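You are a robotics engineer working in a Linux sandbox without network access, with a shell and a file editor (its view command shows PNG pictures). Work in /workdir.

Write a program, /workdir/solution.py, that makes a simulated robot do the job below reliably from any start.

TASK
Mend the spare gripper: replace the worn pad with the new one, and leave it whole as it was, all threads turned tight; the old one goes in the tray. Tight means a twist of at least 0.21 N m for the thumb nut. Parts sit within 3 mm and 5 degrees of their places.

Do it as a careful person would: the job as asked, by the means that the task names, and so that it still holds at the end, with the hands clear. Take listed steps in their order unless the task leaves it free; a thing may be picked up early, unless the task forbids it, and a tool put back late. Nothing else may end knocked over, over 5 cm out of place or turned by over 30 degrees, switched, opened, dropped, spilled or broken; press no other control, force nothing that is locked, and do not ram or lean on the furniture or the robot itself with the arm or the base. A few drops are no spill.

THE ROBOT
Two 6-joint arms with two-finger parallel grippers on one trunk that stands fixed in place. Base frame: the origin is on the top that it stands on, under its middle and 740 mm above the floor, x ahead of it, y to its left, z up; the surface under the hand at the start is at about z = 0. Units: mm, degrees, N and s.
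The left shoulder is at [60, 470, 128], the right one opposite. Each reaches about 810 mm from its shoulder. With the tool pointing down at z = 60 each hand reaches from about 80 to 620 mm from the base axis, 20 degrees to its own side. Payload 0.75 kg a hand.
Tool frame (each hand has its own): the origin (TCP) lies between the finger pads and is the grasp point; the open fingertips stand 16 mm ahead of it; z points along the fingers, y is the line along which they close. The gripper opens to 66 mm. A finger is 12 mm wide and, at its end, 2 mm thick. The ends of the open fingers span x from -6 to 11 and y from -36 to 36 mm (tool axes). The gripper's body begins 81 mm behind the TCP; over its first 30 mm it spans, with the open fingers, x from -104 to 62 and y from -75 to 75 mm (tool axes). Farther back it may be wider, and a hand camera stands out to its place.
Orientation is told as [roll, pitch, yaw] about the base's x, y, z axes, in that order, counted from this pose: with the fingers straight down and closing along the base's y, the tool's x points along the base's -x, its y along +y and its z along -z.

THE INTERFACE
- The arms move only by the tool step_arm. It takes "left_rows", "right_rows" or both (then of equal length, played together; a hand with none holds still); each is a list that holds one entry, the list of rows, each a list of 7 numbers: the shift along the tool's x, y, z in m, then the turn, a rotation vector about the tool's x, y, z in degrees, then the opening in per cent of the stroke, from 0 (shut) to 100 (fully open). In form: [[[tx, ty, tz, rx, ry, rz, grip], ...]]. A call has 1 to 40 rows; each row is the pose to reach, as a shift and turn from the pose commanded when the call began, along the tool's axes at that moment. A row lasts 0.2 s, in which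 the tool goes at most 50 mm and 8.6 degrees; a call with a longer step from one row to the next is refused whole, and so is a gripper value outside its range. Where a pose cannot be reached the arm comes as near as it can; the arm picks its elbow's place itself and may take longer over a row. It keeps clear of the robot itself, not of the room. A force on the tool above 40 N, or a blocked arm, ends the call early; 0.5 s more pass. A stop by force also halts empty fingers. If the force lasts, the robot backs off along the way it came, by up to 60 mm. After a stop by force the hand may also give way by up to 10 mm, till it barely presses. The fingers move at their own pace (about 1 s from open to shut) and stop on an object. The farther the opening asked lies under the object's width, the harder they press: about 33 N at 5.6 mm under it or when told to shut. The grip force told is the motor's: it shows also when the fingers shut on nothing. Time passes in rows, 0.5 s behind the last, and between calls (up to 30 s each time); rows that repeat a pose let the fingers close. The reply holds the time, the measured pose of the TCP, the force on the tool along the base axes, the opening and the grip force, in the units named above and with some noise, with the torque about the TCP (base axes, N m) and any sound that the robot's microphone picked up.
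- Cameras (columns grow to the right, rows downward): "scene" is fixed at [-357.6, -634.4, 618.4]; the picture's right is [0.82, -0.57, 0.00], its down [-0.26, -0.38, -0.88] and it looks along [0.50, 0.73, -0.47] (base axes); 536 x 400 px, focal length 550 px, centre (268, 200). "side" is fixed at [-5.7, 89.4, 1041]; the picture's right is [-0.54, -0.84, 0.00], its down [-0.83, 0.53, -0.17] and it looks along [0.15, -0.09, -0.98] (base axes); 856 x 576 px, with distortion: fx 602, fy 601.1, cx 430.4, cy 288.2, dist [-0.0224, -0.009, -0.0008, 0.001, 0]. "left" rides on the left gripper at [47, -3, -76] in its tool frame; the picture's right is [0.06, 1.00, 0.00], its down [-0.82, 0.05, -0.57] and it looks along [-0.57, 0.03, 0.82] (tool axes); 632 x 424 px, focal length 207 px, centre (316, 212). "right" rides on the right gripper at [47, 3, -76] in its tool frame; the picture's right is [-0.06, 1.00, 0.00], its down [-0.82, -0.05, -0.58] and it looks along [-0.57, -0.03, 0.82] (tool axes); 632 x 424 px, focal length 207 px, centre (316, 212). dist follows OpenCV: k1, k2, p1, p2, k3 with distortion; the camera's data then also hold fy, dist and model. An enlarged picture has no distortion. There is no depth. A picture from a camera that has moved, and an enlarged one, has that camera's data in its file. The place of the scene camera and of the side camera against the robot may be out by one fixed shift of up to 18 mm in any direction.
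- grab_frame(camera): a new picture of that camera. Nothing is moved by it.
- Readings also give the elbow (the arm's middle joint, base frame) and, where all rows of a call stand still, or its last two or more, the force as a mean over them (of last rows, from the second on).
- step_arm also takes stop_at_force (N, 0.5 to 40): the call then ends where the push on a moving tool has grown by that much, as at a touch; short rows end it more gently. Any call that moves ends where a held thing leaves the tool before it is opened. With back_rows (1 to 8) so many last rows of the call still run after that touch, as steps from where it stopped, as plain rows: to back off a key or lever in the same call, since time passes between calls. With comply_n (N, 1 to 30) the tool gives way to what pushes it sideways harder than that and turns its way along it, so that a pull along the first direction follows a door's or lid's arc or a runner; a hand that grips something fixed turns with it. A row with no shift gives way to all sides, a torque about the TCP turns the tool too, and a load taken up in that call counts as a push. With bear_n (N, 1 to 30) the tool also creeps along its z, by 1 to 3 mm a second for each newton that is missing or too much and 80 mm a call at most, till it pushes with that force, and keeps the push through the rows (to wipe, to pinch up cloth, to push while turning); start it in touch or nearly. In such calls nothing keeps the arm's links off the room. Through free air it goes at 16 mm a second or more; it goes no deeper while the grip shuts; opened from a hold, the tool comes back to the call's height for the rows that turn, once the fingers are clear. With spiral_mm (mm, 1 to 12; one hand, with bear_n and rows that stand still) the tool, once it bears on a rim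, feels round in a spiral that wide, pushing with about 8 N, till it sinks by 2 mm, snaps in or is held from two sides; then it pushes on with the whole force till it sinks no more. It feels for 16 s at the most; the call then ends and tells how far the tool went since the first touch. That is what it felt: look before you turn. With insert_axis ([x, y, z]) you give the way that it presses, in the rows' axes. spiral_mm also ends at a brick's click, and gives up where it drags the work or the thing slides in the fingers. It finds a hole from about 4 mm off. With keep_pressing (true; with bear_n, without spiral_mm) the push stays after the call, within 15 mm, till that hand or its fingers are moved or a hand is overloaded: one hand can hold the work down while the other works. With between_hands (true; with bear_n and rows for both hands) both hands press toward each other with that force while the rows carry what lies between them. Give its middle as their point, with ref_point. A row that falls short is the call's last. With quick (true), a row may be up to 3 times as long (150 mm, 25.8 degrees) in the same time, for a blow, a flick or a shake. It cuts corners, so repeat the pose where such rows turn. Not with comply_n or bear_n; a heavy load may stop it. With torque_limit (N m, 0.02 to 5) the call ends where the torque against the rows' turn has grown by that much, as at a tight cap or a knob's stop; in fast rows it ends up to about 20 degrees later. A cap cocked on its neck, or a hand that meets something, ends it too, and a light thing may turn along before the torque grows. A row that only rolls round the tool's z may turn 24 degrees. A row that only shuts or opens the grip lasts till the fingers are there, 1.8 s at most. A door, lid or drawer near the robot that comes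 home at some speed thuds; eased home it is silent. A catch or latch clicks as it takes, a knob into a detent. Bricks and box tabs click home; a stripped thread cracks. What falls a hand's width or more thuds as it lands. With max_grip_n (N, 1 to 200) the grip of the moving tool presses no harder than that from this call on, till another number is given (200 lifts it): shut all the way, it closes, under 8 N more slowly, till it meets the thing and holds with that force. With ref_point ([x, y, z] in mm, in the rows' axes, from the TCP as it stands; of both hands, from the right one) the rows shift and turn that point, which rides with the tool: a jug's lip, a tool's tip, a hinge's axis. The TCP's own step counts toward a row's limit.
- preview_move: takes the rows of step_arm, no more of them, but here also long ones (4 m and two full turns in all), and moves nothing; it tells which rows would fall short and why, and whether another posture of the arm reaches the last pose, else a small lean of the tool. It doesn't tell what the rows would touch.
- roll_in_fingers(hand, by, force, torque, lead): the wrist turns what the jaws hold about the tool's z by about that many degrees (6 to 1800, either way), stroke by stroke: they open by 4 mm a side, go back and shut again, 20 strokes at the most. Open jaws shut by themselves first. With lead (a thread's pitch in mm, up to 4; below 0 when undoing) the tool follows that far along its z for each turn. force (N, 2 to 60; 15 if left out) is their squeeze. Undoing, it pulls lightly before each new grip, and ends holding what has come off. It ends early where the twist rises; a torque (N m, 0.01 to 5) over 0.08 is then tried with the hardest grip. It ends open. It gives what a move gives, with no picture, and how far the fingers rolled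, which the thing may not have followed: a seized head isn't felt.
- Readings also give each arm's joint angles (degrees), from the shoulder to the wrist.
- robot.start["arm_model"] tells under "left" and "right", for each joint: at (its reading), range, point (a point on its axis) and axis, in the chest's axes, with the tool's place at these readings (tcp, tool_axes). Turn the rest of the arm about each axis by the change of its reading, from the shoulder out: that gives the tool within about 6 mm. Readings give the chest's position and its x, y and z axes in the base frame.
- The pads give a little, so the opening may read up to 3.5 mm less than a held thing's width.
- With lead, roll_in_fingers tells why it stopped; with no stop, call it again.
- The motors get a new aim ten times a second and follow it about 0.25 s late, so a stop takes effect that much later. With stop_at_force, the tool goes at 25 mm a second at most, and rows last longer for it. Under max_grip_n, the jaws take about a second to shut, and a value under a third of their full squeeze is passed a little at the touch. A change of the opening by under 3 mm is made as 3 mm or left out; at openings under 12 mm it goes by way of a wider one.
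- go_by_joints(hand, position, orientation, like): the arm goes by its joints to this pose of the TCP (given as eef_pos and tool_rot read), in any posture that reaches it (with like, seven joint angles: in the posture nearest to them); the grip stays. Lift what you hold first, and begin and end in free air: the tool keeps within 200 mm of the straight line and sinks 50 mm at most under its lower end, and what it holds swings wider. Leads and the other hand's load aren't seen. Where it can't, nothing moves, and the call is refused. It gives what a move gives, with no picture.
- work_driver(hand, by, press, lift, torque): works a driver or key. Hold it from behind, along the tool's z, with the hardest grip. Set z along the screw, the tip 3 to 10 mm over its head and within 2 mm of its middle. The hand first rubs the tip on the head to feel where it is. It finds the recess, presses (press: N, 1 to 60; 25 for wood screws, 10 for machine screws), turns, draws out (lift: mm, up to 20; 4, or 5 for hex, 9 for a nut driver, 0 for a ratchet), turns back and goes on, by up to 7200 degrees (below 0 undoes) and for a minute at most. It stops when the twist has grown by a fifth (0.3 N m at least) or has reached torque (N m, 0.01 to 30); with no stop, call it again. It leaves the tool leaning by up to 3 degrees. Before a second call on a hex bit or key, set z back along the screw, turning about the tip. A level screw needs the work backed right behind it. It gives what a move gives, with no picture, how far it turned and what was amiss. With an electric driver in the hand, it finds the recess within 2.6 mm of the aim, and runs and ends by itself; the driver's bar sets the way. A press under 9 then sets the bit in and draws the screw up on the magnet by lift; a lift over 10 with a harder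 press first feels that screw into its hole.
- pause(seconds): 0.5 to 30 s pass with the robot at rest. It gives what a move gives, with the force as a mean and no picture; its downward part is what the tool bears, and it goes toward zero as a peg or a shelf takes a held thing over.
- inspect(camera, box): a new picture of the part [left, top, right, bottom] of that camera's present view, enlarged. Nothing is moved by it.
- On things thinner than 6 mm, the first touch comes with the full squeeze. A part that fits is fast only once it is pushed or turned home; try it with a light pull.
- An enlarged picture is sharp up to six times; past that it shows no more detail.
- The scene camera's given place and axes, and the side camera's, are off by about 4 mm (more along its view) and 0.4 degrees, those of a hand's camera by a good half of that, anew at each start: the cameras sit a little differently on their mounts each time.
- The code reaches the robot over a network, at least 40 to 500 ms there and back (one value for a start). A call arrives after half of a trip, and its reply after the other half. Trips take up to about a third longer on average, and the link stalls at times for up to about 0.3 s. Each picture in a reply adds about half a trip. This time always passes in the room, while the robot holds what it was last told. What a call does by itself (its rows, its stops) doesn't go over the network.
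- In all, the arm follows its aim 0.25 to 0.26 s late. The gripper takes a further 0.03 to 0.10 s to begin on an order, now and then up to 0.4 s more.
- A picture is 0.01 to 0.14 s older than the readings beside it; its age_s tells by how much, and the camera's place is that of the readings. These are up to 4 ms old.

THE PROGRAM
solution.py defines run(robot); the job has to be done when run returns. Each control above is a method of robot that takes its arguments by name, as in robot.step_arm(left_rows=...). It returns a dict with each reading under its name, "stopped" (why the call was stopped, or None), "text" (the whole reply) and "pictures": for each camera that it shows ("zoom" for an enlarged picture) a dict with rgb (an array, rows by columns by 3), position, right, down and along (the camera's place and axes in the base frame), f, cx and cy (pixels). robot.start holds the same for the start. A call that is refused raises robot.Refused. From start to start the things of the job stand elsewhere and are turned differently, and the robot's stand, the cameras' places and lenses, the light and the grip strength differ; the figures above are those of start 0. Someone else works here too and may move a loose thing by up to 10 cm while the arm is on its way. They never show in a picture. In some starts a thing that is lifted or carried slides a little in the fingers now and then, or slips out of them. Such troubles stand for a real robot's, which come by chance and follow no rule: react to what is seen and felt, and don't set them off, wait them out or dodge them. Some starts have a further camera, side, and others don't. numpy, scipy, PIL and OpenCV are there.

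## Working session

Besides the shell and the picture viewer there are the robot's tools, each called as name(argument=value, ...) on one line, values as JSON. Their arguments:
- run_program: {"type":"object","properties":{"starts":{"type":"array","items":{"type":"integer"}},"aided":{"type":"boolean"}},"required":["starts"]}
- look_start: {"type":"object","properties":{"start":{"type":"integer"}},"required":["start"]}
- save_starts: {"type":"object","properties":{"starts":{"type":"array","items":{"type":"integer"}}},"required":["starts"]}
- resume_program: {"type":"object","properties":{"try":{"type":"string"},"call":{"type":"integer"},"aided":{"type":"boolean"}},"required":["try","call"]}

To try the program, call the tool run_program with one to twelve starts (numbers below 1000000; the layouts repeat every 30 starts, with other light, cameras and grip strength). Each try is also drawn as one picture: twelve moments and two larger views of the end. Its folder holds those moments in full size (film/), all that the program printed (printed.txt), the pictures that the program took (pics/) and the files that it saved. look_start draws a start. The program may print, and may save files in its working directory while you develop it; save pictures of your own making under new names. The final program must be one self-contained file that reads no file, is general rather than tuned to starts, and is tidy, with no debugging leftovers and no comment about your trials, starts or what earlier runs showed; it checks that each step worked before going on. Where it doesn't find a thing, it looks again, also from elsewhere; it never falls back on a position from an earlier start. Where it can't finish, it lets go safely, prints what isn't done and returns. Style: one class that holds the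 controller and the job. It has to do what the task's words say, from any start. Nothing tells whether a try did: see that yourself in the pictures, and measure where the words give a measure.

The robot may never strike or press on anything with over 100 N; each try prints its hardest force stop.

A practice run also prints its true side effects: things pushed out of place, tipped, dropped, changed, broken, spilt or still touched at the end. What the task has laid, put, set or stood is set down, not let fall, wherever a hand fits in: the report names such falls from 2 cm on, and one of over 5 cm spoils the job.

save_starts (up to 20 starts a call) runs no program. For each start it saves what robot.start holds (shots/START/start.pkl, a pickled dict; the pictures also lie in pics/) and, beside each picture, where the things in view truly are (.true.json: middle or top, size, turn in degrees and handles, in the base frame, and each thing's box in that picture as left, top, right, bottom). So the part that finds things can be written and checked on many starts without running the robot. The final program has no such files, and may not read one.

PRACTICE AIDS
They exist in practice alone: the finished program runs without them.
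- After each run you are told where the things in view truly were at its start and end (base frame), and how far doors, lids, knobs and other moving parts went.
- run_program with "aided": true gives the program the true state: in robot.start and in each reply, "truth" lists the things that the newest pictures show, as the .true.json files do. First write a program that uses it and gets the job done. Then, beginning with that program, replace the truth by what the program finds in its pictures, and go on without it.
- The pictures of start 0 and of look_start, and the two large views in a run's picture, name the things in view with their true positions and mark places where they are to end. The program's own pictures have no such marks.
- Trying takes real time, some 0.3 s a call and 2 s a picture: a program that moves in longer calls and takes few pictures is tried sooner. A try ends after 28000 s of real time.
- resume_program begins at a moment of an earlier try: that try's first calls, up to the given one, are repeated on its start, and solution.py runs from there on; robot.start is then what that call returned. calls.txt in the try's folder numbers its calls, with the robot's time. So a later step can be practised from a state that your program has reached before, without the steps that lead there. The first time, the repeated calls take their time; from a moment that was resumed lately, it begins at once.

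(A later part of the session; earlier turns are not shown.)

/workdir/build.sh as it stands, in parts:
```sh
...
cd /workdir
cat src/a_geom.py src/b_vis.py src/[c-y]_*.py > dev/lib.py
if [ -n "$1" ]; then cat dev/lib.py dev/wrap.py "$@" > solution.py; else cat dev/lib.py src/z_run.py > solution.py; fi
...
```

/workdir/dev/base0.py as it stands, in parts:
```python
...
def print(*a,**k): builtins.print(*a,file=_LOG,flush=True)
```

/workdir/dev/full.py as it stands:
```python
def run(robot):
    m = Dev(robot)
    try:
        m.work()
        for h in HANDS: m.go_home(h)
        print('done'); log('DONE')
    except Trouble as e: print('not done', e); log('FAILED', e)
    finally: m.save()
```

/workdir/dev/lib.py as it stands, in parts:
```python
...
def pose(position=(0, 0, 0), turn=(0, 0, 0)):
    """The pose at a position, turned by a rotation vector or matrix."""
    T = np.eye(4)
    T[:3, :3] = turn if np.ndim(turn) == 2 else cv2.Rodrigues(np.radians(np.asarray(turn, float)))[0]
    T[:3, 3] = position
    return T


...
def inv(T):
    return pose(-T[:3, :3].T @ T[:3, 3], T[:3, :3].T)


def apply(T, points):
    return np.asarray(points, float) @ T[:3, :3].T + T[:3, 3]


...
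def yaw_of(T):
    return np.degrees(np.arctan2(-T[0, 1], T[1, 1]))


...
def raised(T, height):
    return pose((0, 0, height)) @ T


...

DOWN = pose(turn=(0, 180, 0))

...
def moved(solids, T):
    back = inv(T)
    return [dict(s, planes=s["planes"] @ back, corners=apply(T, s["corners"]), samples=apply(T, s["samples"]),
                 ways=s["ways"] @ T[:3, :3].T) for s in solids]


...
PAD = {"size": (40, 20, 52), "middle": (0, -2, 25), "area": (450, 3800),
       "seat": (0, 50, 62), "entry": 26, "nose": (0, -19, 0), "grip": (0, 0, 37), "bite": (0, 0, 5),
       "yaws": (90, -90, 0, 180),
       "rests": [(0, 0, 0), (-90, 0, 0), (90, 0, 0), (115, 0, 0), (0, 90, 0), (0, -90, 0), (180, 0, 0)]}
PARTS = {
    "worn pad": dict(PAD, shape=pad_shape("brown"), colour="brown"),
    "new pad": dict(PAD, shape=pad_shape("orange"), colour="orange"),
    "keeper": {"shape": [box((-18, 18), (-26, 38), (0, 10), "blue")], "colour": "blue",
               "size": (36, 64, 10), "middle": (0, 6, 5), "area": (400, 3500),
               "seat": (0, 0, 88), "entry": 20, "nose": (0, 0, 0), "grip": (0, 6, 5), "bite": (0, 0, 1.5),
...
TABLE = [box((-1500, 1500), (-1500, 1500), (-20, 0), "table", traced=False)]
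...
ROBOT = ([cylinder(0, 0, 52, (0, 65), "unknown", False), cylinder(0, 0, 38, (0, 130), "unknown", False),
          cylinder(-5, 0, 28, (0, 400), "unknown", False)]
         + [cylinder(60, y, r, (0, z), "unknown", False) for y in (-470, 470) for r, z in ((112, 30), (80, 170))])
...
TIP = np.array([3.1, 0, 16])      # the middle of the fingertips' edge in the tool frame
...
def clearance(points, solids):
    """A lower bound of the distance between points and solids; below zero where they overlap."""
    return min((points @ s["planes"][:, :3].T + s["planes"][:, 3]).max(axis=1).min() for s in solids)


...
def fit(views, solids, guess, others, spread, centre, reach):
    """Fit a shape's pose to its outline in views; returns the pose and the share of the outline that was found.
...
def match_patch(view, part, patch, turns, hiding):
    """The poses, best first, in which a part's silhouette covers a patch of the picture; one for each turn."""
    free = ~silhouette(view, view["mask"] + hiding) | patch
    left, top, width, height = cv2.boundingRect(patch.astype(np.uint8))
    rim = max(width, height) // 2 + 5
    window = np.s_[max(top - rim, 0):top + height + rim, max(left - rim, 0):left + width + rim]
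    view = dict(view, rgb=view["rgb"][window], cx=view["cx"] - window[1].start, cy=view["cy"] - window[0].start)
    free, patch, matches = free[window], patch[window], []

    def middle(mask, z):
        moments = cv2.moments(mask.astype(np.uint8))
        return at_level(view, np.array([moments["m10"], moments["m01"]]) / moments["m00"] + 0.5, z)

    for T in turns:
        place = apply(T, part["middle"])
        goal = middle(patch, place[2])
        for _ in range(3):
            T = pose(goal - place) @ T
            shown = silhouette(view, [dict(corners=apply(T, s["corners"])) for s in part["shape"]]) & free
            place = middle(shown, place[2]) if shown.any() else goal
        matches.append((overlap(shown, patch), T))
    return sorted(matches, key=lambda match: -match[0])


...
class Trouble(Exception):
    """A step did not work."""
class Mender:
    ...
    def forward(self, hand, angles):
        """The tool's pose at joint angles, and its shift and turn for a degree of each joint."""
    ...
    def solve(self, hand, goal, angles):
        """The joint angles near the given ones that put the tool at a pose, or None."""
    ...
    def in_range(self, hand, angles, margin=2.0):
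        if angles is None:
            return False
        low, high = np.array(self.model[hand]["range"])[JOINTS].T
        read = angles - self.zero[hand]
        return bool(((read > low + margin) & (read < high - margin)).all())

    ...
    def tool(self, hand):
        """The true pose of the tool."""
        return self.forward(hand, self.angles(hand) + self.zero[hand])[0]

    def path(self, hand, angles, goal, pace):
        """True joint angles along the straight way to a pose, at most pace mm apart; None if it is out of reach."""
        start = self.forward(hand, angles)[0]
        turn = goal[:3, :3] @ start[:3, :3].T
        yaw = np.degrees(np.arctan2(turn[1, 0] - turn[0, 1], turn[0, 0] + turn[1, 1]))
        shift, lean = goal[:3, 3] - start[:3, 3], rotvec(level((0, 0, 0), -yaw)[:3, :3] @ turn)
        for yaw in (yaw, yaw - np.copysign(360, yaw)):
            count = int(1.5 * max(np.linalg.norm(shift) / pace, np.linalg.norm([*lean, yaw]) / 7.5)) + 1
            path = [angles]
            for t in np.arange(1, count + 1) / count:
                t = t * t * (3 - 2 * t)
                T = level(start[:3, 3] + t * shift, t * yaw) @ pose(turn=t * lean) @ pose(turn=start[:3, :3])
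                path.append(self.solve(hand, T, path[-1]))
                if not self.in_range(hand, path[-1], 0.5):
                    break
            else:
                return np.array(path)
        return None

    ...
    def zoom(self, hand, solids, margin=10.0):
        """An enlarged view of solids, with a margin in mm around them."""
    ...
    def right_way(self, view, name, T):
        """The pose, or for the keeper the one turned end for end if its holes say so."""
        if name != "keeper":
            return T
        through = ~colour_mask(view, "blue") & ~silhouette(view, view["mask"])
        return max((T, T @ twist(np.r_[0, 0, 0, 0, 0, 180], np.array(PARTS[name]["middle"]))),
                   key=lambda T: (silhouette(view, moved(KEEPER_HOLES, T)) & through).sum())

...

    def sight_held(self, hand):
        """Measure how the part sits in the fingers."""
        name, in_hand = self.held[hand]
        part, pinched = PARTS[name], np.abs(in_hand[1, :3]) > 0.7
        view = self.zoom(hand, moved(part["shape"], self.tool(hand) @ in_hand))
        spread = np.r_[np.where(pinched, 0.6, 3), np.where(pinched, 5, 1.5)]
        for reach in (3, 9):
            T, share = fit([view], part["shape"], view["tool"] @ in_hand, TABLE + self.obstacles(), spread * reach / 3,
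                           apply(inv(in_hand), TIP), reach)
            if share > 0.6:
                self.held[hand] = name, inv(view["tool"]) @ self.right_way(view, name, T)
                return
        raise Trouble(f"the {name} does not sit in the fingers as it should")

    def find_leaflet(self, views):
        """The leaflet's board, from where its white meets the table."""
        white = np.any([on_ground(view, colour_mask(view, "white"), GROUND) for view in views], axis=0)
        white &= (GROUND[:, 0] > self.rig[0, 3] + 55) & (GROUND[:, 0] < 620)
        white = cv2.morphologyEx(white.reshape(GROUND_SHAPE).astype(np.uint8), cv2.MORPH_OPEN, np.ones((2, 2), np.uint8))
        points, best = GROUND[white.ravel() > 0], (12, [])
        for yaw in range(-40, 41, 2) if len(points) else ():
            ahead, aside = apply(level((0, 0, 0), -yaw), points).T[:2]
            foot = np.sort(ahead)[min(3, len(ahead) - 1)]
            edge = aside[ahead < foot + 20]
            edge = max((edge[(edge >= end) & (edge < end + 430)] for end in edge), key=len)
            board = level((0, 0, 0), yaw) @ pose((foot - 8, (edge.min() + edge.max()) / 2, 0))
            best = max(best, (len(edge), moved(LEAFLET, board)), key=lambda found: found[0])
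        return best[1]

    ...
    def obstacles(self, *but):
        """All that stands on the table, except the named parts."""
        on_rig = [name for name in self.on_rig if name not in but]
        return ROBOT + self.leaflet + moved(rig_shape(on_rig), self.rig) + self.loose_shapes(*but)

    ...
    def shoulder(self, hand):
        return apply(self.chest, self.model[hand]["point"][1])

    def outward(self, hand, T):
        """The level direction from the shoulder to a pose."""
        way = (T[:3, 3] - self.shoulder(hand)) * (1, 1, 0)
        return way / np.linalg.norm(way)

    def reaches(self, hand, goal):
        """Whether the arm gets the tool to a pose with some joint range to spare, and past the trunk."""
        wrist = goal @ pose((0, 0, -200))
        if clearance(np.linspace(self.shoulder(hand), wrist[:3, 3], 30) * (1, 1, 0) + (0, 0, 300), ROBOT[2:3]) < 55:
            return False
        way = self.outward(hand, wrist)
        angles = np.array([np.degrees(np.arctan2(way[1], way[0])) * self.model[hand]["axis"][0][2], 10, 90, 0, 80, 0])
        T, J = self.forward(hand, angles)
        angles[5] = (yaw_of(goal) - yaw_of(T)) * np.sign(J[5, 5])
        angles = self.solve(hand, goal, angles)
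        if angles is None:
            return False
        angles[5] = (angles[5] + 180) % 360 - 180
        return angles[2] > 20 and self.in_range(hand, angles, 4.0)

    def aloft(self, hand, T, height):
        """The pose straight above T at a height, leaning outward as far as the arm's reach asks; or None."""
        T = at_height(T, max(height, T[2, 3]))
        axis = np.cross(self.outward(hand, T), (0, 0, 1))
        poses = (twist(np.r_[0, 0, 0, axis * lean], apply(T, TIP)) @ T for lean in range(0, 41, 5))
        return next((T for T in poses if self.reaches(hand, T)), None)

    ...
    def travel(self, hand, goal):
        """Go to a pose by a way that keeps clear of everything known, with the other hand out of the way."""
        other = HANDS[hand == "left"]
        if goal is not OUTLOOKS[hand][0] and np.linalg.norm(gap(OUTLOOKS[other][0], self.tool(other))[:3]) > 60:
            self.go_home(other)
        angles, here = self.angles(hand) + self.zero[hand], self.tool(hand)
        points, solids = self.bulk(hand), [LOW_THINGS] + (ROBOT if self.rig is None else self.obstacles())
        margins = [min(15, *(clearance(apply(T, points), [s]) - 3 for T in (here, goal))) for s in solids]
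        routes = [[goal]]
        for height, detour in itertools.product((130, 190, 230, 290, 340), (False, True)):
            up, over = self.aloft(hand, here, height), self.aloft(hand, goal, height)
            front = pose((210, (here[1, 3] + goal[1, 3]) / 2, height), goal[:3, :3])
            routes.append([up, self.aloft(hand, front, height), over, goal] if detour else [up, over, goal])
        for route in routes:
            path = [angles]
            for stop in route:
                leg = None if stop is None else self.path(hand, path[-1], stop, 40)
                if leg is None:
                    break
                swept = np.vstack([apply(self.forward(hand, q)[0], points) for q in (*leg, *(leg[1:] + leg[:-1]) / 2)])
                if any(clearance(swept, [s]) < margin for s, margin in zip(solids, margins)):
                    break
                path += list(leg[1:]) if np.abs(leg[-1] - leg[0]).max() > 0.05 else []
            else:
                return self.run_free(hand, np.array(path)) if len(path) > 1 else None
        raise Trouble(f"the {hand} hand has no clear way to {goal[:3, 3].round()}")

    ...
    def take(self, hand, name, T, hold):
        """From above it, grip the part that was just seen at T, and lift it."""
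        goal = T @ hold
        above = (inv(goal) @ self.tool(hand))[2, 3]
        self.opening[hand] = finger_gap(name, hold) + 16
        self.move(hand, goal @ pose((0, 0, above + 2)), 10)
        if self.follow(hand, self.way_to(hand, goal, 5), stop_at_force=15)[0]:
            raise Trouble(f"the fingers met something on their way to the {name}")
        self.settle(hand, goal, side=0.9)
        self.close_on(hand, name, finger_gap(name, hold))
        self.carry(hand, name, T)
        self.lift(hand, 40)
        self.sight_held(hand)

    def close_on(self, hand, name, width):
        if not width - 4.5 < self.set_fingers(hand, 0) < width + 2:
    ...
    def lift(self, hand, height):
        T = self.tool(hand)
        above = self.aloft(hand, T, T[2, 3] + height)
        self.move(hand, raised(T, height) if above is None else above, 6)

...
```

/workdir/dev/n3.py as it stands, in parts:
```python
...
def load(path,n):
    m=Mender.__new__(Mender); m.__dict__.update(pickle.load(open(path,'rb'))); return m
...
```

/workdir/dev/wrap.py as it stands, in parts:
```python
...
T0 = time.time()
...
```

```bash
cd /workdir && python - <<'EOF'
p='src/d_see.py'; s=open(p).read()
old=s[s.index("    def sight_held(self, hand):"):s.index("    def find_leaflet")]
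new='''    def sight_held(self, hand):
        """Measure how the part sits in the fingers, where it may have slid down."""
        name, in_hand = self.held[hand]
        shape, pinched, best = PARTS[name]["shape"], np.abs(in_hand[1, :3]) > 0.7, (0.6, None)
        view = self.zoom(hand, moved(shape, self.tool(hand) @ in_hand), 13)
        spread = np.r_[np.where(pinched, 0.6, 3), np.where(pinched, 5, 1.5)]
        for doubt, slide in itertools.product((1, 3), (0, 4, 8, 12, 16, -4, -8)):
            T, share = fit([view], shape, raised(view["tool"] @ in_hand, -slide), TABLE + self.obstacles(),
                           spread * doubt, apply(inv(in_hand), TIP), 3 * doubt)
            best = max(best, (share, T), key=lambda fitted: fitted[0])
            if best[0] > (0.9 if doubt == 1 else 0.75):
                break
        if best[1] is None:
            raise Trouble(f"the {name} does not sit in the fingers as it should")
        self.held[hand] = name, inv(view["tool"]) @ self.right_way(view, name, best[1])

'''
s=s.replace(old,new); open(p,'w').write(s)

p='src/e_plan.py'; s=open(p).read()
old=s[s.index("    def reaches(self, hand, goal):"):s.index("    def aloft")]
new='''    def posture(self, hand, goal):
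        """The true joint angles for a pose, if it leaves some joint range to spare and the arm clear of the trunk."""
        wrist = goal @ pose((0, 0, -200))
        if clearance(np.linspace(self.shoulder(hand), wrist[:3, 3], 30) * (1, 1, 0) + (0, 0, 300), ROBOT[2:3]) < 55:
            return None
        way = self.outward(hand, wrist)
        angles = np.array([np.degrees(np.arctan2(way[1], way[0])) * self.model[hand]["axis"][0][2], 10, 90, 0, 80, 0])
        T, J = self.forward(hand, angles)
        angles[5] = (yaw_of(goal) - yaw_of(T)) * np.sign(J[5, 5])
        angles = self.solve(hand, goal, angles)
        if angles is None:
            return None
        angles[5] = (angles[5] + 180) % 360 - 180
        return angles if angles[2] > 20 and self.in_range(hand, angles, 4.0) else None

    def reaches(self, hand, goal):
        return self.posture(hand, goal) is not None

    def swing(self, hand, angles, goal, pace):
        """True joint angles to a pose with every joint turning evenly, at most pace mm apart; or None."""
        end = self.posture(hand, goal)
        if end is None:
            return None
        speeds = np.array([self.forward(hand, q)[1] @ (end - angles) for q in np.linspace(angles, end, 9)])
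        count = int(1.5 * (np.linalg.norm(speeds.reshape(-1, 2, 3), axis=2) / (pace, 7.5)).max()) + 1
        return angles + np.outer(eased(count), end - angles)

'''
s=s.replace(old,new)
old=s[s.index("        routes = [[goal]]"):s.index("                if leg is None:")]
new='''        routes = [[(self.path, goal)]]
        for height, detour, across in itertools.product((130, 190, 230, 290, 340), (0, 1), (self.path, self.swing)):
            front = pose((210, (here[1, 3] + goal[1, 3]) / 2, height), goal[:3, :3])
            stops = [(self.path, here)] + [(across, front)] * detour + [(across, goal)]
            routes.append([(way, self.aloft(hand, T, height)) for way, T in stops] + [(self.path, goal)])
        for route in routes:
            path = [angles]
            for way, stop in route:
                leg = None if stop is None else way(hand, path[-1], stop, 40)
'''
s=s.replace(old,new); open(p,'w').write(s)

p='src/c_arm.py'; s=open(p).read()
s=s.replace('''            for t in np.arange(1, count + 1) / count:
                t = t * t * (3 - 2 * t)
''','''            for t in eased(count)[1:]:
''')
open(p,'w').write(s)
p='src/a_geom.py'; s=open(p).read()
s=s.replace('''DOWN = pose(turn''','''def eased(count):
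    """Steps from 0 to 1 that begin and end gently."""
    t = np.linspace(0, 1, count + 1)
    return t * t * (3 - 2 * t)


DOWN = pose(turn''')
open(p,'w').write(s)

p='src/f_job.py'; s=open(p).read()
s=s.replace('''        self.lift(hand, 40)
        self.sight_held(hand)

    def close_on''','''        for _ in range(3):
            short = T[2, 3] + 40 - (self.tool(hand) @ self.held[hand][1])[2, 3]
            if short > 7:
                self.lift(hand, short)
                self.sight_held(hand)

    def close_on''')
open(p,'w').write(s)
EOF
./build.sh dev/full.py && cd dev && cat > h1.py <<'EOF'
from n3 import *
import lib
_f=lib.fit; L=[]
def f(*a):
    r=_f(*a); L.append(r[1]); return r
lib.fit=f
class R:
    def inspect(s,camera,box): return {'pictures':m.now['pictures']}
for p in sorted(glob.glob('../runs/018_start[01]/cp_t0*'))+sorted(glob.glob('../runs/018_start*/cp_s0[46]*')):
    m=load(p,0); m.robot=R()
    if not m.held or 'zoom' not in m.now['pictures']: continue
    (h,(n,T0)),=m.held.items(); L.clear()
    try: m.sight_held(h)
    except Trouble as e: print(e)
    T=m.held[h][1]; print(p[8:],n,apply(inv(T0),TIP),apply(inv(T),TIP),T[2,:3],np.array(L))
m=load(sorted(glob.glob('../runs/018_start0/cp_t10*'))[0],0); h='left'
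m.run_free=lambda h,p: print(len(p),p[::4]); m.go_home=lambda h:0
m.travel(h,m.rig@raised(pose(PAD['seat']),38)@inv(m.held[h][1]))
EOF
python h1.py
```

```text
1522 solution.py
018_start0/cp_s04_95.pkl keeper [-0.2   5.48  3.93] [-0.22  5.48  3.95] [-0.01  0.   -1.  ] [0.94]
018_start0/cp_s06_119.pkl worn pad [-0.13  0.58 30.87] [-0.12  0.53 31.02] [-0.01  0.   -1.  ] [0.85 0.85 0.65 0.6  0.55 0.83 0.57 0.77]
018_start1/cp_s04_90.pkl keeper [-0.1   4.88  4.25] [-0.1   4.89  4.23] [-0.    0.04 -1.  ] [0.9]
018_start1/cp_s06_105.pkl worn pad [-0.98 -1.46 39.74] [-0.23 -0.28 46.76] [-0.   -0.01 -1.  ] [0.64 0.63 0.72 0.73 0.4  0.65 0.43 0.93]
018_start10/cp_s04_91.pkl keeper [-0.06  4.33  3.9 ] [-0.07  4.33  3.88] [-0.    0.02 -1.  ] [0.93]
018_start10/cp_s06_112.pkl worn pad [-0.1   0.52 32.22] [-0.1   0.57 32.11] [-0.01 -0.01 -1.  ] [0.76 0.74 0.46 0.47 0.47 0.76 0.45 0.76]
018_start11/cp_s04_94.pkl keeper [-0.13  5.48  4.35] [-0.12  5.48  4.33] [-0.01  0.02 -1.  ] [0.93]
018_start11/cp_s06_120.pkl worn pad [-0.07  0.42 32.76] [-0.06  0.37 32.87] [-0.  0. -1.] [0.79 0.8  0.42 0.53 0.45 0.69 0.68 0.79]
018_start12/cp_s04_90.pkl keeper [-0.12  5.47  3.5 ] [-0.14  5.47  3.49] [ 0.    0.04 -1.  ] [0.95]
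018_start12/cp_s06_111.pkl worn pad [-0.09  1.25 31.98] [-0.1   1.21 32.07] [ 0.01  0.   -1.  ] [0.84 0.84 0.57 0.58 0.47 0.67 0.61 0.84]
018_start18/cp_s04_96.pkl keeper [-0.05  5.76  3.88] [-0.06  5.77  3.81] [ 0.    0.02 -1.  ] [0.87 0.86 0.51 0.34 0.32 0.88 0.74 0.87]
018_start18/cp_s06_122.pkl worn pad [ 0.14 -0.57 32.76] [ 0.15 -0.6  32.69] [-0.   -0.01 -1.  ] [0.91]
018_start4/cp_s04_112.pkl keeper [-0.39  5.54  3.06] [-0.41  5.54  3.04] [-0.01  0.02 -1.  ] [0.95]
018_start4/cp_s06_131.pkl worn pad [-0.4   0.67 31.67] [-0.41  0.67 31.65] [-0.01 -0.   -1.  ] [0.86 0.78 0.62 0.65 0.61 0.85 0.68 0.8 ]
018_start6/cp_s04_91.pkl keeper [0.01 5.8  3.24] [-0.    5.81  3.2 ] [ 0.01  0.03 -1.  ] [0.93]
018_start6/cp_s06_113.pkl worn pad [-0.04  0.   31.8 ] [-0.04 -0.04 31.91] [-0. -0. -1.] [0.83 0.86 0.51 0.6  0.45 0.81 0.63 0.72]
018_start7/cp_s04_87.pkl keeper [-0.01  4.97  3.02] [-0.01  4.96  3.02] [ 0.    0.03 -1.  ] [0.93]
018_start7/cp_s06_105.pkl worn pad [-0.05 -0.43 31.71] [-0.06 -0.47 31.82] [-0. -0. -1.] [0.85 0.87 0.56 0.59 0.46 0.84 0.55 0.82]
018_start8/cp_s04_105.pkl keeper [-0.06  3.42  3.49] [-0.07  3.42  3.49] [-0.01  0.02 -1.  ] [0.93]
018_start8/cp_s06_127.pkl worn pad [-0.01  0.15 30.96] [-0.01  0.15 30.96] [-0. -0. -1.] [0.83 0.83 0.48 0.51 0.45 0.81 0.55 0.71]
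018_start9/cp_s04_84.pkl keeper [-0.04  6.41  3.85] [-0.04  6.41  3.85] [-0.   -0.01 -1.  ] [0.99]
018_start9/cp_s06_103.pkl worn pad [-0.04 -0.32 32.69] [-0.05 -0.28 32.55] [-0.01 -0.01 -1.  ] [0.89 0.76 0.68 0.69 0.54 0.9  0.7  0.89]
87 [[  98.45   -1.61  126.53  -30.4    35.1  -121.02]
 [  98.45   -9.45  115.99  -21.77   51.68 -132.75]
 [  98.44  -10.85   90.44  -17.37   77.15 -142.68]
 [  98.36   -9.65   83.96  -17.01   82.17 -143.5 ]
 [  97.7    -9.33   83.59  -16.42   82.17 -137.67]
 [  96.47   -8.73   82.88  -15.33   82.17 -126.7 ]
 [  94.73   -7.88   81.9   -13.8    82.17 -111.34]
 [  92.59   -6.84   80.67  -11.91   82.17  -92.31]
 [  90.12   -5.64   79.26   -9.72   82.16  -70.34]
 [  87.39   -4.32   77.71   -7.32   82.16  -46.18]
 [  84.51   -2.92   76.06   -4.76   82.16  -20.55]
 [  81.54   -1.47   74.37   -2.14   82.15    5.81]
 [  78.57   -0.03   72.68    0.48   82.15   32.17]
 [  75.68    1.37   71.03    3.04   82.15   57.79]
 [  72.96    2.7    69.48    5.44   82.14   81.96]
 [  70.48    3.9    68.07    7.63   82.14  103.92]
 [  68.34    4.94   66.85    9.52   82.14  122.95]
 [  66.61    5.78   65.86   11.05   82.13  138.31]
 [  65.37    6.38   65.15   12.14   82.13  149.28]
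 [  64.71    6.7    64.78   12.73   82.13  155.11]
 [  64.63    4.98   73.04   13.09   75.76  154.38]
 [  64.63    5.33   98.22   16.4    51.03  147.17]]
```

run_program(starts=[0,1,3,13,14,15,16,17,19,20,21,22], aided=true)

```text
start 0: the program ran to its end; ended at 340 s after 180 calls; force stops 0; side effects: none; picture: runs/019_start0/film.png
truly, at the start (base frame, mm): finger pad middle [220.0, 124.0, 88.0], turned 90.0 degrees; pad keeper middle [220.0, 162.0, 93.0], turned 90.0 degrees; new pad middle [69.0, 75.0, 26.0], turned -61.0 degrees; pad keeper middle [220.0, -22.0, 93.0], turned -90.0 degrees; thumb nut middle [220.0, 168.0, 107.0], turned -90.0 degrees; thumb nut middle [220.0, -28.0, 107.0], turned -90.0 degrees; worn pad middle [220.0, 16.0, 88.0], turned -90.0 degrees; scrap tray top [264.0, -232.0, 4.0], turned -67.0 degrees; leaflet middle [465.0, 77.0, 133.0], turned -91.0 degrees; tray middle [264.0, -232.0, 15.0], turned -67.0 degrees
truly, at the end (base frame, mm): finger pad middle [220.0, 124.0, 88.0], turned 90.0 degrees; pad keeper middle [220.0, 162.0, 93.0], turned 90.0 degrees; new pad middle [69.0, 75.0, 26.0], turned -61.0 degrees; pad keeper middle [53.0, -188.0, 5.0], turned 52.0 degrees; thumb nut middle [220.0, 168.0, 107.0], turned -90.0 degrees; thumb nut middle [100.0, -118.0, 9.0], turned 9.0 degrees; worn pad middle [220.0, 16.0, 88.0], turned -89.0 degrees; scrap tray top [264.0, -232.0, 4.0], turned -67.0 degrees; tray middle [264.0, -232.0, 15.0], turned -67.0 degrees; leaflet middle [465.0, 77.0, 133.0], turned -91.0 degrees
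Trying again: the keeper has slipped out of the fingers.
Trying again: the worn pad has slipped out of the fingers.
Trying again: the worn pad was not found.
Trying again: the worn pad lies where neither hand can take it.
Trying again: the worn pad lies where neither hand can take it.
Trying again: the worn pad lies where neither hand can take it.
Trying again: the worn pad lies where neither hand can take it.
Trying again: the worn pad lies where neither hand can take it.
Trying again: the worn pad lies where neither hand can take it.
Trying again: the worn pad lies where neither hand can take it.
Trying again: the worn pad lies where neither hand can take it.
Trying again: the worn pad lies where neither hand can take it.
not done the worn pad lies where neither hand can take it

start 1: the program ran to its end; ended at 265 s after 134 calls; force stops 0; side effects: none; picture: runs/019_start1/film.png
truly, at the start (base frame, mm): finger pad middle [270.0, 24.0, 88.0], turned 90.0 degrees; pad keeper middle [270.0, 62.0, 93.0], turned 90.0 degrees; new pad middle [155.0, 40.0, 26.0], turned -143.0 degrees; pad keeper middle [270.0, -122.0, 93.0], turned -90.0 degrees; thumb nut middle [270.0, 68.0, 107.0], turned -90.0 degrees; thumb nut middle [270.0, -128.0, 107.0], turned -90.0 degrees; worn pad middle [270.0, -84.0, 88.0], turned -90.0 degrees; scrap tray top [287.0, -290.0, 4.0], turned -88.0 degrees; tray middle [287.0, -290.0, 15.0], turned -88.0 degrees; leaflet middle [551.0, -60.0, 133.0], turned -95.0 degrees
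truly, at the end (base frame, mm): finger pad middle [270.0, 24.0, 88.0], turned 90.0 degrees; pad keeper middle [270.0, 62.0, 93.0], turned 90.0 degrees; new pad middle [163.0, 33.0, 26.0], turned -147.0 degrees; pad keeper middle [143.0, -167.0, 5.0], turned -90.0 degrees; thumb nut middle [270.0, 68.0, 107.0], turned -90.0 degrees; thumb nut middle [162.0, -225.0, 9.0], turned -70.0 degrees; worn pad middle [291.0, -291.0, 30.0], turned 2.0 degrees; scrap tray top [288.0, -290.0, 4.0], turned -88.0 degrees; tray middle [288.0, -290.0, 15.0], turned -88.0 degrees; leaflet middle [551.0, -60.0, 133.0], turned -95.0 degrees
Trying again: the right arm was stopped: stopped in row 11 (right hand): the held thing left the tool; the commanded pose is now the measured one.
not done the new pad has slipped out of the fingers

start 3: the program ran to its end; ended at 169 s after 91 calls; force stops 2, the hardest at 43 N; side effects: grip pad worn is still touched; picture: runs/019_start3/film.png
truly, at the start (base frame, mm): finger pad middle [270.0, 24.0, 88.0], turned 90.0 degrees; pad keeper middle [270.0, 62.0, 93.0], turned 90.0 degrees; new pad middle [176.0, 156.0, 26.0], turned 47.0 degrees; pad keeper middle [270.0, -122.0, 93.0], turned -90.0 degrees; thumb nut middle [270.0, 68.0, 107.0], turned -90.0 degrees; thumb nut middle [270.0, -128.0, 107.0], turned -90.0 degrees; worn pad middle [270.0, -84.0, 88.0], turned -90.0 degrees; scrap tray top [237.0, -306.0, 4.0], turned -81.0 degrees; leaflet middle [470.0, -114.0, 133.0], turned -93.0 degrees; tray middle [237.0, -306.0, 15.0], turned -81.0 degrees
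truly, at the end (base frame, mm): finger pad middle [270.0, 24.0, 88.0], turned 90.0 degrees; pad keeper middle [270.0, 62.0, 93.0], turned 90.0 degrees; new pad middle [176.0, 156.0, 26.0], turned 47.0 degrees; pad keeper middle [270.0, -122.0, 99.0], turned -90.0 degrees; thumb nut middle [270.0, 68.0, 107.0], turned -90.0 degrees; thumb nut middle [203.0, -165.0, 9.0], turned 102.0 degrees; worn pad middle [270.0, -86.0, 99.0], turned -90.0 degrees; scrap tray top [237.0, -306.0, 4.0], turned -81.0 degrees; leaflet middle [470.0, -114.0, 133.0], turned -93.0 degrees; tray middle [237.0, -306.0, 15.0], turned -81.0 degrees
Trying again: the nut has slipped out of the fingers.
Trying again: the keeper has slipped out of the fingers.
Trying again: the right arm was stopped: stopped in row 12 (right hand): the force on the tool passed its limit at 42 N (the readings are from after the stop); the commanded pose is now the measured one.
not done the right arm was stopped: stopped in row 9 (right hand): the force on the tool passed its limit at 43 N (the readings are from after the stop); the commanded pose is now the measured one

start 13: the program ran to its end; ended at 658 s after 331 calls; force stops 0; side effects: none; picture: runs/019_start13/film.png
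truly, at the start (base frame, mm): finger pad middle [270.0, 124.0, 88.0], turned 90.0 degrees; pad keeper middle [270.0, 162.0, 93.0], turned 90.0 degrees; new pad middle [108.0, 55.0, 26.0], turned -121.0 degrees; pad keeper middle [270.0, -22.0, 93.0], turned -90.0 degrees; thumb nut middle [270.0, 168.0, 107.0], turned -90.0 degrees; thumb nut middle [270.0, -28.0, 107.0], turned -90.0 degrees; worn pad middle [270.0, 16.0, 88.0], turned -90.0 degrees; scrap tray top [236.0, -203.0, 4.0], turned -60.0 degrees; leaflet middle [511.0, -21.0, 133.0], turned -93.0 degrees; tray middle [236.0, -203.0, 15.0], turned -60.0 degrees
truly, at the end (base frame, mm): finger pad middle [270.0, 124.0, 88.0], turned 90.0 degrees; pad keeper middle [270.0, 162.0, 93.0], turned 90.0 degrees; new pad middle [270.0, 16.0, 88.0], turned -90.0 degrees; pad keeper middle [270.0, -22.0, 93.0], turned -90.0 degrees; thumb nut middle [270.0, 168.0, 107.0], turned -90.0 degrees; thumb nut middle [270.0, -28.0, 107.0], turned -131.0 degrees; worn pad middle [240.0, -200.0, 30.0], turned 29.0 degrees; scrap tray top [236.0, -202.0, 4.0], turned -60.0 degrees; tray middle [236.0, -202.0, 15.0], turned -60.0 degrees
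Trying again: the fingers met something on their way to the keeper.
done

start 14: the program ran to its end; ended at 573 s after 330 calls; force stops 0; side effects: none; picture: runs/019_start14/film.png
truly, at the start (base frame, mm): finger pad middle [220.0, 124.0, 88.0], turned 90.0 degrees; pad keeper middle [220.0, 162.0, 93.0], turned 90.0 degrees; new pad middle [260.0, 379.0, 26.0], turned 164.0 degrees; pad keeper middle [220.0, -22.0, 93.0], turned -90.0 degrees; thumb nut middle [220.0, 168.0, 107.0], turned -90.0 degrees; thumb nut middle [220.0, -28.0, 107.0], turned -90.0 degrees; worn pad middle [220.0, 16.0, 88.0], turned -90.0 degrees; scrap tray top [139.0, -194.0, 4.0], turned -65.0 degrees; work gloves middle [552.0, 509.0, 13.0], turned -102.0 degrees; leaflet middle [464.0, 77.0, 133.0], turned -82.0 degrees; tray middle [139.0, -194.0, 15.0], turned -65.0 degrees
truly, at the end (base frame, mm): finger pad middle [220.0, 124.0, 88.0], turned 90.0 degrees; pad keeper middle [220.0, 162.0, 93.0], turned 90.0 degrees; new pad middle [220.0, 16.0, 88.0], turned -90.0 degrees; pad keeper middle [220.0, -22.0, 93.0], turned -90.0 degrees; thumb nut middle [220.0, 168.0, 107.0], turned -90.0 degrees; thumb nut middle [220.0, -28.0, 107.0], turned -61.0 degrees; worn pad middle [145.0, -195.0, 30.0], turned 24.0 degrees; scrap tray top [139.0, -194.0, 4.0], turned -65.0 degrees; tray middle [139.0, -194.0, 15.0], turned -65.0 degrees; leaflet middle [464.0, 77.0, 133.0], turned -82.0 degrees
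Trying again: the keeper has slipped out of the fingers.
done

start 15: the program crashed; ended at 177 s after 92 calls; force stops 0; side effects: grip keeper right is still touched; picture: runs/019_start15/film.png
truly, at the start (base frame, mm): finger pad middle [270.0, 124.0, 88.0], turned 90.0 degrees; pad keeper middle [270.0, 162.0, 93.0], turned 90.0 degrees; new pad middle [147.0, 136.0, 26.0], turned -134.0 degrees; pad keeper middle [270.0, -22.0, 93.0], turned -90.0 degrees; thumb nut middle [270.0, 168.0, 107.0], turned -90.0 degrees; thumb nut middle [270.0, -28.0, 107.0], turned -90.0 degrees; worn pad middle [270.0, 16.0, 88.0], turned -90.0 degrees; scrap tray top [155.0, -194.0, 4.0], turned -119.0 degrees; leaflet middle [572.0, 40.0, 133.0], turned -79.0 degrees; tray middle [155.0, -194.0, 15.0], turned -119.0 degrees
truly, at the end (base frame, mm): finger pad middle [270.0, 124.0, 88.0], turned 90.0 degrees; pad keeper middle [270.0, 162.0, 93.0], turned 90.0 degrees; new pad middle [147.0, 136.0, 26.0], turned -134.0 degrees; pad keeper middle [270.0, -21.0, 135.0], turned -89.0 degrees; thumb nut middle [270.0, 168.0, 107.0], turned -90.0 degrees; thumb nut middle [142.0, -61.0, 9.0], turned 14.0 degrees; worn pad middle [270.0, 16.0, 88.0], turned -90.0 degrees; scrap tray top [155.0, -194.0, 4.0], turned -119.0 degrees; tray middle [155.0, -194.0, 15.0], turned -119.0 degrees; leaflet middle [572.0, 40.0, 133.0], turned -79.0 degrees
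Traceback (most recent call last):
  File "solution.py", line 1518, in run
    m.work()
    ~~~~~~^^
  File "solution.py", line 1408, in work
    if self.step():
       ~~~~~~~~~^^
  File "solution.py", line 1474, in step
    try: return super().step()
                ~~~~~~~~~~~~^^
  File "solution.py", line 1374, in step
    self.park(hand)
    ~~~~~~~~~^^^^^^
  File "solution.py", line 1110, in park
    self.hover(hand, T, 65)
    ~~~~~~~~~~^^^^^^^^^^^^^
  File "solution.py", line 1087, in hover
    self.travel(hand, raised(goal, height) if above is None else above)
    ~~~~~~~~~~~^^^^^^^^^^^^^^^^^^^^^^^^^^^^^^^^^^^^^^^^^^^^^^^^^^^^^^^^
  File "solution.py", line 946, in travel
    return self.run_free(hand, np.array(path)) if len(path) > 1 else None
           ~~~~~~~~~~~~~^^^^^^^^^^^^^^^^^^^^^^
  File "solution.py", line 593, in run_free
    stopped, way = self.follow(hand, path)
                   ~~~~~~~~~~~^^^^^^^^^^^^
  File "solution.py", line 589, in follow
    return self.play(hand, aims + aims[-1:], **options), ways[-1]
           ~~~~~~~~~^^^^^^^^^^^^^^^^^^^^^^^^^^^^^^^^^^^
  File "solution.py", line 560, in play
    stopped = self.send(hand, rows, **options)
  File "solution.py", line 1489, in send
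    r = super().send(hand, rows, **kw)
  File "solution.py", line 566, in send
    stopped = self.call("step_arm", **{hand + "_rows": [np.array(rows, float).tolist()]}, **options)["stopped"]
              ~~~~~~~~~^^^^^^^^^^^^^^^^^^^^^^^^^^^^^^^^^^^^^^^^^^^^^^^^^^^^^^^^^^^^^^^^^^^^^^^^^^^^^
  File "solution.py", line 1430, in call
    r = super().call(control, **arguments)
  File "solution.py", line 482, in call
    reply = getattr(self.robot, control)(**arguments)
Refused: row 10 steps farther than a row can; nothing moved

start 16: the program ran to its end; ended at 548 s after 308 calls; force stops 0; side effects: none; picture: runs/019_start16/film.png
truly, at the start (base frame, mm): finger pad middle [270.0, 74.0, 88.0], turned 90.0 degrees; pad keeper middle [270.0, 112.0, 93.0], turned 90.0 degrees; new pad middle [215.0, 257.0, 26.0], turned 124.0 degrees; pad keeper middle [270.0, -72.0, 93.0], turned -90.0 degrees; thumb nut middle [270.0, 118.0, 107.0], turned -90.0 degrees; thumb nut middle [270.0, -78.0, 107.0], turned -90.0 degrees; worn pad middle [270.0, -34.0, 88.0], turned -90.0 degrees; scrap tray top [265.0, -290.0, 4.0], turned -72.0 degrees; tray middle [265.0, -290.0, 15.0], turned -72.0 degrees; leaflet middle [572.0, -35.0, 133.0], turned -94.0 degrees
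truly, at the end (base frame, mm): finger pad middle [270.0, 74.0, 88.0], turned 90.0 degrees; pad keeper middle [270.0, 112.0, 93.0], turned 90.0 degrees; new pad middle [270.0, -35.0, 88.0], turned -90.0 degrees; pad keeper middle [270.0, -72.0, 93.0], turned -90.0 degrees; thumb nut middle [270.0, 118.0, 107.0], turned -90.0 degrees; thumb nut middle [270.0, -78.0, 107.0], turned -61.0 degrees; worn pad middle [269.0, -286.0, 30.0], turned 19.0 degrees; scrap tray top [265.0, -290.0, 4.0], turned -72.0 degrees; tray middle [265.0, -290.0, 15.0], turned -72.0 degrees
done

start 17: the program ran to its end; ended at 549 s after 316 calls; force stops 0; side effects: none; picture: runs/019_start17/film.png
truly, at the start (base frame, mm): finger pad middle [270.0, 124.0, 88.0], turned 90.0 degrees; pad keeper middle [270.0, 162.0, 93.0], turned 90.0 degrees; new pad middle [351.0, 5.0, 26.0], turned 169.0 degrees; pad keeper middle [270.0, -22.0, 93.0], turned -90.0 degrees; thumb nut middle [270.0, 168.0, 107.0], turned -90.0 degrees; thumb nut middle [270.0, -28.0, 107.0], turned -90.0 degrees; worn pad middle [270.0, 16.0, 88.0], turned -90.0 degrees; scrap tray top [163.0, -220.0, 4.0], turned -104.0 degrees; leaflet middle [501.0, 7.0, 133.0], turned -89.0 degrees; tray middle [163.0, -220.0, 15.0], turned -104.0 degrees
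truly, at the end (base frame, mm): finger pad middle [270.0, 124.0, 88.0], turned 90.0 degrees; pad keeper middle [270.0, 162.0, 93.0], turned 90.0 degrees; new pad middle [270.0, 15.0, 88.0], turned -90.0 degrees; pad keeper middle [270.0, -22.0, 93.0], turned -89.0 degrees; thumb nut middle [270.0, 168.0, 107.0], turned -90.0 degrees; thumb nut middle [270.0, -28.0, 107.0], turned -152.0 degrees; worn pad middle [168.0, -222.0, 30.0], turned -15.0 degrees; scrap tray top [163.0, -220.0, 4.0], turned -104.0 degrees; tray middle [163.0, -220.0, 15.0], turned -104.0 degrees
done

start 19: the program ran to its end; ended at 546 s after 301 calls; force stops 0; side effects: none; picture: runs/019_start19/film.png
truly, at the start (base frame, mm): finger pad middle [170.0, 74.0, 88.0], turned 90.0 degrees; pad keeper middle [170.0, 112.0, 93.0], turned 90.0 degrees; new pad middle [70.0, 147.0, 26.0], turned 55.0 degrees; pad keeper middle [170.0, -72.0, 93.0], turned -90.0 degrees; thumb nut middle [170.0, 118.0, 107.0], turned -90.0 degrees; thumb nut middle [170.0, -78.0, 107.0], turned -90.0 degrees; worn pad middle [170.0, -34.0, 88.0], turned -90.0 degrees; scrap tray top [228.0, -249.0, 4.0], turned -97.0 degrees; leaflet middle [478.0, -67.0, 133.0], turned -84.0 degrees; tray middle [228.0, -249.0, 15.0], turned -97.0 degrees; work gloves middle [502.0, 459.0, 13.0], turned -102.0 degrees
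truly, at the end (base frame, mm): finger pad middle [170.0, 74.0, 88.0], turned 90.0 degrees; pad keeper middle [170.0, 112.0, 93.0], turned 90.0 degrees; new pad middle [170.0, -34.0, 88.0], turned -90.0 degrees; pad keeper middle [170.0, -72.0, 93.0], turned -89.0 degrees; thumb nut middle [170.0, 118.0, 107.0], turned -90.0 degrees; thumb nut middle [170.0, -78.0, 107.0], turned -52.0 degrees; worn pad middle [230.0, -246.0, 30.0], turned -6.0 degrees; scrap tray top [228.0, -249.0, 4.0], turned -97.0 degrees; tray middle [228.0, -249.0, 15.0], turned -97.0 degrees; work gloves middle [502.0, 459.0, 13.0], turned -102.0 degrees; leaflet middle [478.0, -67.0, 133.0], turned -84.0 degrees
done

start 20: the program ran to its end; ended at 631 s after 317 calls; force stops 0; side effects: none; picture: runs/019_start20/film.png
truly, at the start (base frame, mm): finger pad middle [270.0, 124.0, 88.0], turned 90.0 degrees; pad keeper middle [270.0, 162.0, 93.0], turned 90.0 degrees; new pad middle [184.0, 48.0, 26.0], turned -61.0 degrees; pad keeper middle [270.0, -22.0, 93.0], turned -90.0 degrees; thumb nut middle [270.0, 168.0, 107.0], turned -90.0 degrees; thumb nut middle [270.0, -28.0, 107.0], turned -90.0 degrees; worn pad middle [270.0, 16.0, 88.0], turned -90.0 degrees; scrap tray top [335.0, -215.0, 4.0], turned -81.0 degrees; tray middle [335.0, -215.0, 15.0], turned -81.0 degrees; leaflet middle [565.0, 114.0, 133.0], turned -78.0 degrees
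truly, at the end (base frame, mm): finger pad middle [270.0, 124.0, 88.0], turned 90.0 degrees; pad keeper middle [270.0, 162.0, 93.0], turned 90.0 degrees; new pad middle [270.0, 16.0, 88.0], turned -89.0 degrees; pad keeper middle [270.0, -22.0, 93.0], turned -90.0 degrees; thumb nut middle [270.0, 168.0, 107.0], turned -90.0 degrees; thumb nut middle [270.0, -28.0, 107.0], turned -63.0 degrees; worn pad middle [340.0, -219.0, 30.0], turned 9.0 degrees; scrap tray top [335.0, -215.0, 4.0], turned -81.0 degrees; tray middle [335.0, -215.0, 15.0], turned -81.0 degrees
done

start 21: the program ran to its end; ended at 661 s after 343 calls; force stops 0; side effects: none; picture: runs/019_start21/film.png
truly, at the start (base frame, mm): finger pad middle [270.0, 74.0, 88.0], turned 90.0 degrees; pad keeper middle [270.0, 112.0, 93.0], turned 90.0 degrees; new pad middle [125.0, 282.0, 26.0], turned 20.0 degrees; pad keeper middle [270.0, -72.0, 93.0], turned -90.0 degrees; thumb nut middle [270.0, 118.0, 107.0], turned -90.0 degrees; thumb nut middle [270.0, -78.0, 107.0], turned -90.0 degrees; worn pad middle [270.0, -34.0, 88.0], turned -90.0 degrees; scrap tray top [268.0, -224.0, 4.0], turned -88.0 degrees; leaflet middle [457.0, -12.0, 133.0], turned -86.0 degrees; tray middle [268.0, -224.0, 15.0], turned -88.0 degrees
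truly, at the end (base frame, mm): finger pad middle [270.0, 74.0, 88.0], turned 90.0 degrees; pad keeper middle [270.0, 112.0, 93.0], turned 90.0 degrees; new pad middle [270.0, -34.0, 88.0], turned -90.0 degrees; pad keeper middle [270.0, -72.0, 93.0], turned -90.0 degrees; thumb nut middle [270.0, 118.0, 107.0], turned -90.0 degrees; thumb nut middle [270.0, -78.0, 107.0], turned -66.0 degrees; worn pad middle [273.0, -224.0, 30.0], turned 2.0 degrees; scrap tray top [268.0, -223.0, 4.0], turned -88.0 degrees; tray middle [268.0, -223.0, 15.0], turned -88.0 degrees
done

start 22: the program ran to its end; ended at 582 s after 295 calls; force stops 0; side effects: none; picture: runs/019_start22/film.png
truly, at the start (base frame, mm): finger pad middle [220.0, 74.0, 88.0], turned 90.0 degrees; pad keeper middle [220.0, 112.0, 93.0], turned 90.0 degrees; new pad middle [275.0, 224.0, 26.0], turned -124.0 degrees; pad keeper middle [220.0, -72.0, 93.0], turned -90.0 degrees; thumb nut middle [220.0, 118.0, 107.0], turned -90.0 degrees; thumb nut middle [220.0, -78.0, 107.0], turned -90.0 degrees; worn pad middle [220.0, -34.0, 88.0], turned -90.0 degrees; scrap tray top [223.0, -275.0, 4.0], turned -72.0 degrees; leaflet middle [466.0, -45.0, 133.0], turned -78.0 degrees; tray middle [223.0, -275.0, 15.0], turned -72.0 degrees
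truly, at the end (base frame, mm): finger pad middle [220.0, 74.0, 88.0], turned 90.0 degrees; pad keeper middle [220.0, 112.0, 93.0], turned 90.0 degrees; new pad middle [220.0, -35.0, 88.0], turned -90.0 degrees; pad keeper middle [220.0, -72.0, 93.0], turned -89.0 degrees; thumb nut middle [220.0, 118.0, 107.0], turned -90.0 degrees; thumb nut middle [220.0, -78.0, 107.0], turned -61.0 degrees; worn pad middle [229.0, -280.0, 30.0], turned 18.0 degrees; scrap tray top [223.0, -275.0, 4.0], turned -72.0 degrees; tray middle [223.0, -275.0, 15.0], turned -72.0 degrees
done
```

```bash
cd /workdir && cat > dev/slips.py <<'EOF'
import pickle,sys,glob,numpy as np
for d in sys.argv[1:]:
    R=pickle.load(open(d+'/rec.pkl','rb')); last=None; pick=None
    for i,(c,a,r) in enumerate(R):
        if c!='step_arm': continue
        h='left' if 'left_rows' in a else 'right'; rows=np.array(a[h+'_rows'][0]); o=r[h+'_opening']; p=r[h+'_eef_pos']
        shut=rows[-1][6]==0
        if shut and last is not None and last[0]==h:
            if last[2]==False: pick=(r['time'],p)
            elif last[1]>15 and (o<15 or (r['stopped'] and 'left the tool' in r['stopped'])):
                print(d[5:],'call',i+1,h,'w %.0f'%last[1],'rows',len(rows),'picked t %.1f'%pick[0],pick[1],'before t %.1f'%last[4],last[3],'now t %.1f'%r['time'],p,'o',o,(r['stopped'] or '')[:40],[l for l in r['text'].split('\n') if 'sound' in l or 'hear' in l or 'thud' in l])
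        last=(h,o,shut,p,r['time'])
EOF
python dev/slips.py runs/017_start24 runs/018* runs/019*; grep -v "  fit " runs/019_start3/log.txt | grep -v "checkpoint\|settle\|turn " | tail -32 | cut -c1-220
```

```text
017_start24 call 134 right w 39 rows 27 picked t 269.3 [360.6, -90.6, 52.3] before t 272.6 [360.1, -90.9, 90.7] now t 276.1 [355.1, -89.9, 187.5] o 0.0 stopped in row 7 (right hand): the held  ['heard: thud']
017_start24 call 196 right w 35 rows 27 picked t 380.7 [277.6, -218.3, 20.7] before t 384.0 [276.0, -218.3, 60.8] now t 386.9 [273.7, -219.0, 191.3] o 0.0 stopped in row 6 (right hand): the held  ['heard: thud']
017_start24 call 209 right w 35 rows 12 picked t 413.8 [260.3, -355.2, 20.6] before t 413.8 [260.3, -355.2, 20.6] now t 416.9 [259.6, -351.7, 61.6] o 0.3 stopped in row 12 (right hand): the held []
019_start0 call 98 right w 35 rows 31 picked t 172.6 [220.4, -20.4, 107.0] before t 175.5 [220.3, -20.1, 144.7] now t 180.3 [194.7, -72.7, 147.7] o 0.0 stopped in row 13 (right hand): the held []
019_start0 call 110 right w 39 rows 11 picked t 200.3 [221.3, 24.1, 109.6] before t 200.3 [221.3, 24.1, 109.6] now t 203.2 [221.5, 25.8, 147.9] o 0.0 stopped in row 10 (right hand): the held []
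019_start1 call 133 right w 39 rows 11 picked t 258.9 [157.1, 41.4, 45.2] before t 258.9 [157.1, 41.4, 45.2] now t 261.7 [158.3, 40.9, 79.8] o 18.5 stopped in row 11 (right hand): the held []
019_start1 call 134 right w 18 rows 13 picked t 258.9 [157.1, 41.4, 45.2] before t 261.7 [158.3, 40.9, 79.8] now t 265.1 [158.4, 41.2, 121.8] o 0.0  []
019_start14 call 186 right w 35 rows 12 picked t 313.1 [263.1, -256.9, 19.8] before t 313.1 [263.1, -256.9, 19.8] now t 315.6 [264.3, -257.2, 59.3] o 0.4 stopped in row 11 (right hand): the held []
019_start3 call 72 right w 29 rows 24 picked t 121.0 [269.3, -125.3, 131.6] before t 127.8 [270.5, -126.2, 163.6] now t 131.6 [186.7, -170.6, 118.8] o 0.0 stopped in row 15 (right hand): the held ['heard: thud']
019_start3 call 81 right w 35 rows 11 picked t 146.8 [269.1, -115.1, 108.6] before t 146.8 [269.1, -115.1, 108.6] now t 149.1 [269.3, -115.2, 144.1] o 0.0 stopped in row 10 (right hand): the held []
  zero right [-0.    0.11  0.15  0.41  0.74 -0.  ] rig [ 263.05 -130.25] 4.49
  zero right [0.   0.07 0.15 0.56 0.9  3.66] rig [ 265.14 -127.96] 0.89
  zero left [ 0.06 -0.6  -0.13  2.69 -0.03 -0.49] rig [ 268.04 -129.77] 0.24
  zero left [-0.34 -0.41 -0.05  2.87 -0.19 -0.87] rig [ 268.17 -131.03] 0.15
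  note tray [ 235.1  -309.08    0.  ] yaw 105.0 tilt 0.0
  note new pad [170.77 149.96   0.  ] yaw 135.0 tilt 0.0
STEP ['worn pad', 'keeper', 'nut'] held {} loose {'tray': [235.0, -309.0, 0.0], 'new pad': [171.0, 150.0, 0.0]} binned False
  zero right [-0.5  -0.06  0.38  0.58  0.81  3.98] rig [ 268.36 -130.28] 0.16
  zero right [-0.55 -0.09  0.41  0.52  0.74  3.87] rig [ 268.91 -130.14] 0.25
  free? False [[-0.1, 1.0, -13.4], [-0.3, -1.7, 1.4]]
  free? False [[1.7, 2.0, -12.6], [-0.9, 0.9, 0.6]]
  free? True [[-1.1, 0.6, -0.3], [0.3, 0.4, -1.2]]
STEP ['worn pad', 'keeper'] held {'right': 'nut'} loose {'tray': [235.0, -309.0, 0.0], 'new pad': [171.0, 150.0, 0.0]} binned False
TROUBLE 72 the nut has slipped out of the fingers
STEP ['worn pad', 'keeper'] held {} loose {'tray': [235.0, -309.0, 0.0], 'new pad': [171.0, 150.0, 0.0]} binned False
  note nut [ 202.38 -167.44    0.  ] yaw -0.0 tilt 0.0
  zero right [-0.57 -0.14  0.46  0.52  0.63  3.87] rig [ 269.17 -129.9 ] 0.28
TROUBLE 81 the keeper has slipped out of the fingers
STEP ['worn pad'] held {} loose {'tray': [235.0, -309.0, 0.0], 'new pad': [171.0, 150.0, 0.0], 'nut': [202.0, -167.0, 0.0]} binned False
  zero right [-0.45 -0.05  0.34  0.48  0.72  4.12] rig [ 268.86 -129.33] 0.17
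  STOP 90 stopped in row 12 (right hand): the force on the tool passed its limit at 42 N (the readings are from after the stop); the commanded pose is now the measured one [-0.1, 2.2, -2.9]
  TEXT 90 stops so far: 1, the hardest at 42 N
stopped in row 12 (right hand): the force on the tool passed its limit at 42 N (the readings are from after the stop); the commanded pose is now the measured one
TROUBLE 90 the right arm was stopped: stopped in row 12 (right hand): the force on the tool passed its limit at 42 N (the readings are from after the stop); the commanded pose is now the measured one
  STOP 91 stopped in row 9 (right hand): the force on the tool passed its limit at 43 N (the readings are from after the stop); the commanded pose is now the measured one [-0.1, 0.1, 3.9]
  TEXT 91 stops so far: 2, the hardest at 43 N
stopped in row 9 (right hand): the force on the tool passed its limit at 43 N (the readings are from after the stop); the commanded pose is now the measured one
FAILED the right arm was stopped: stopped in row 9 (right hand): the force on the tool passed its limit at 43 N (the readings are from after the stop); the commanded pose is now the measured one
```

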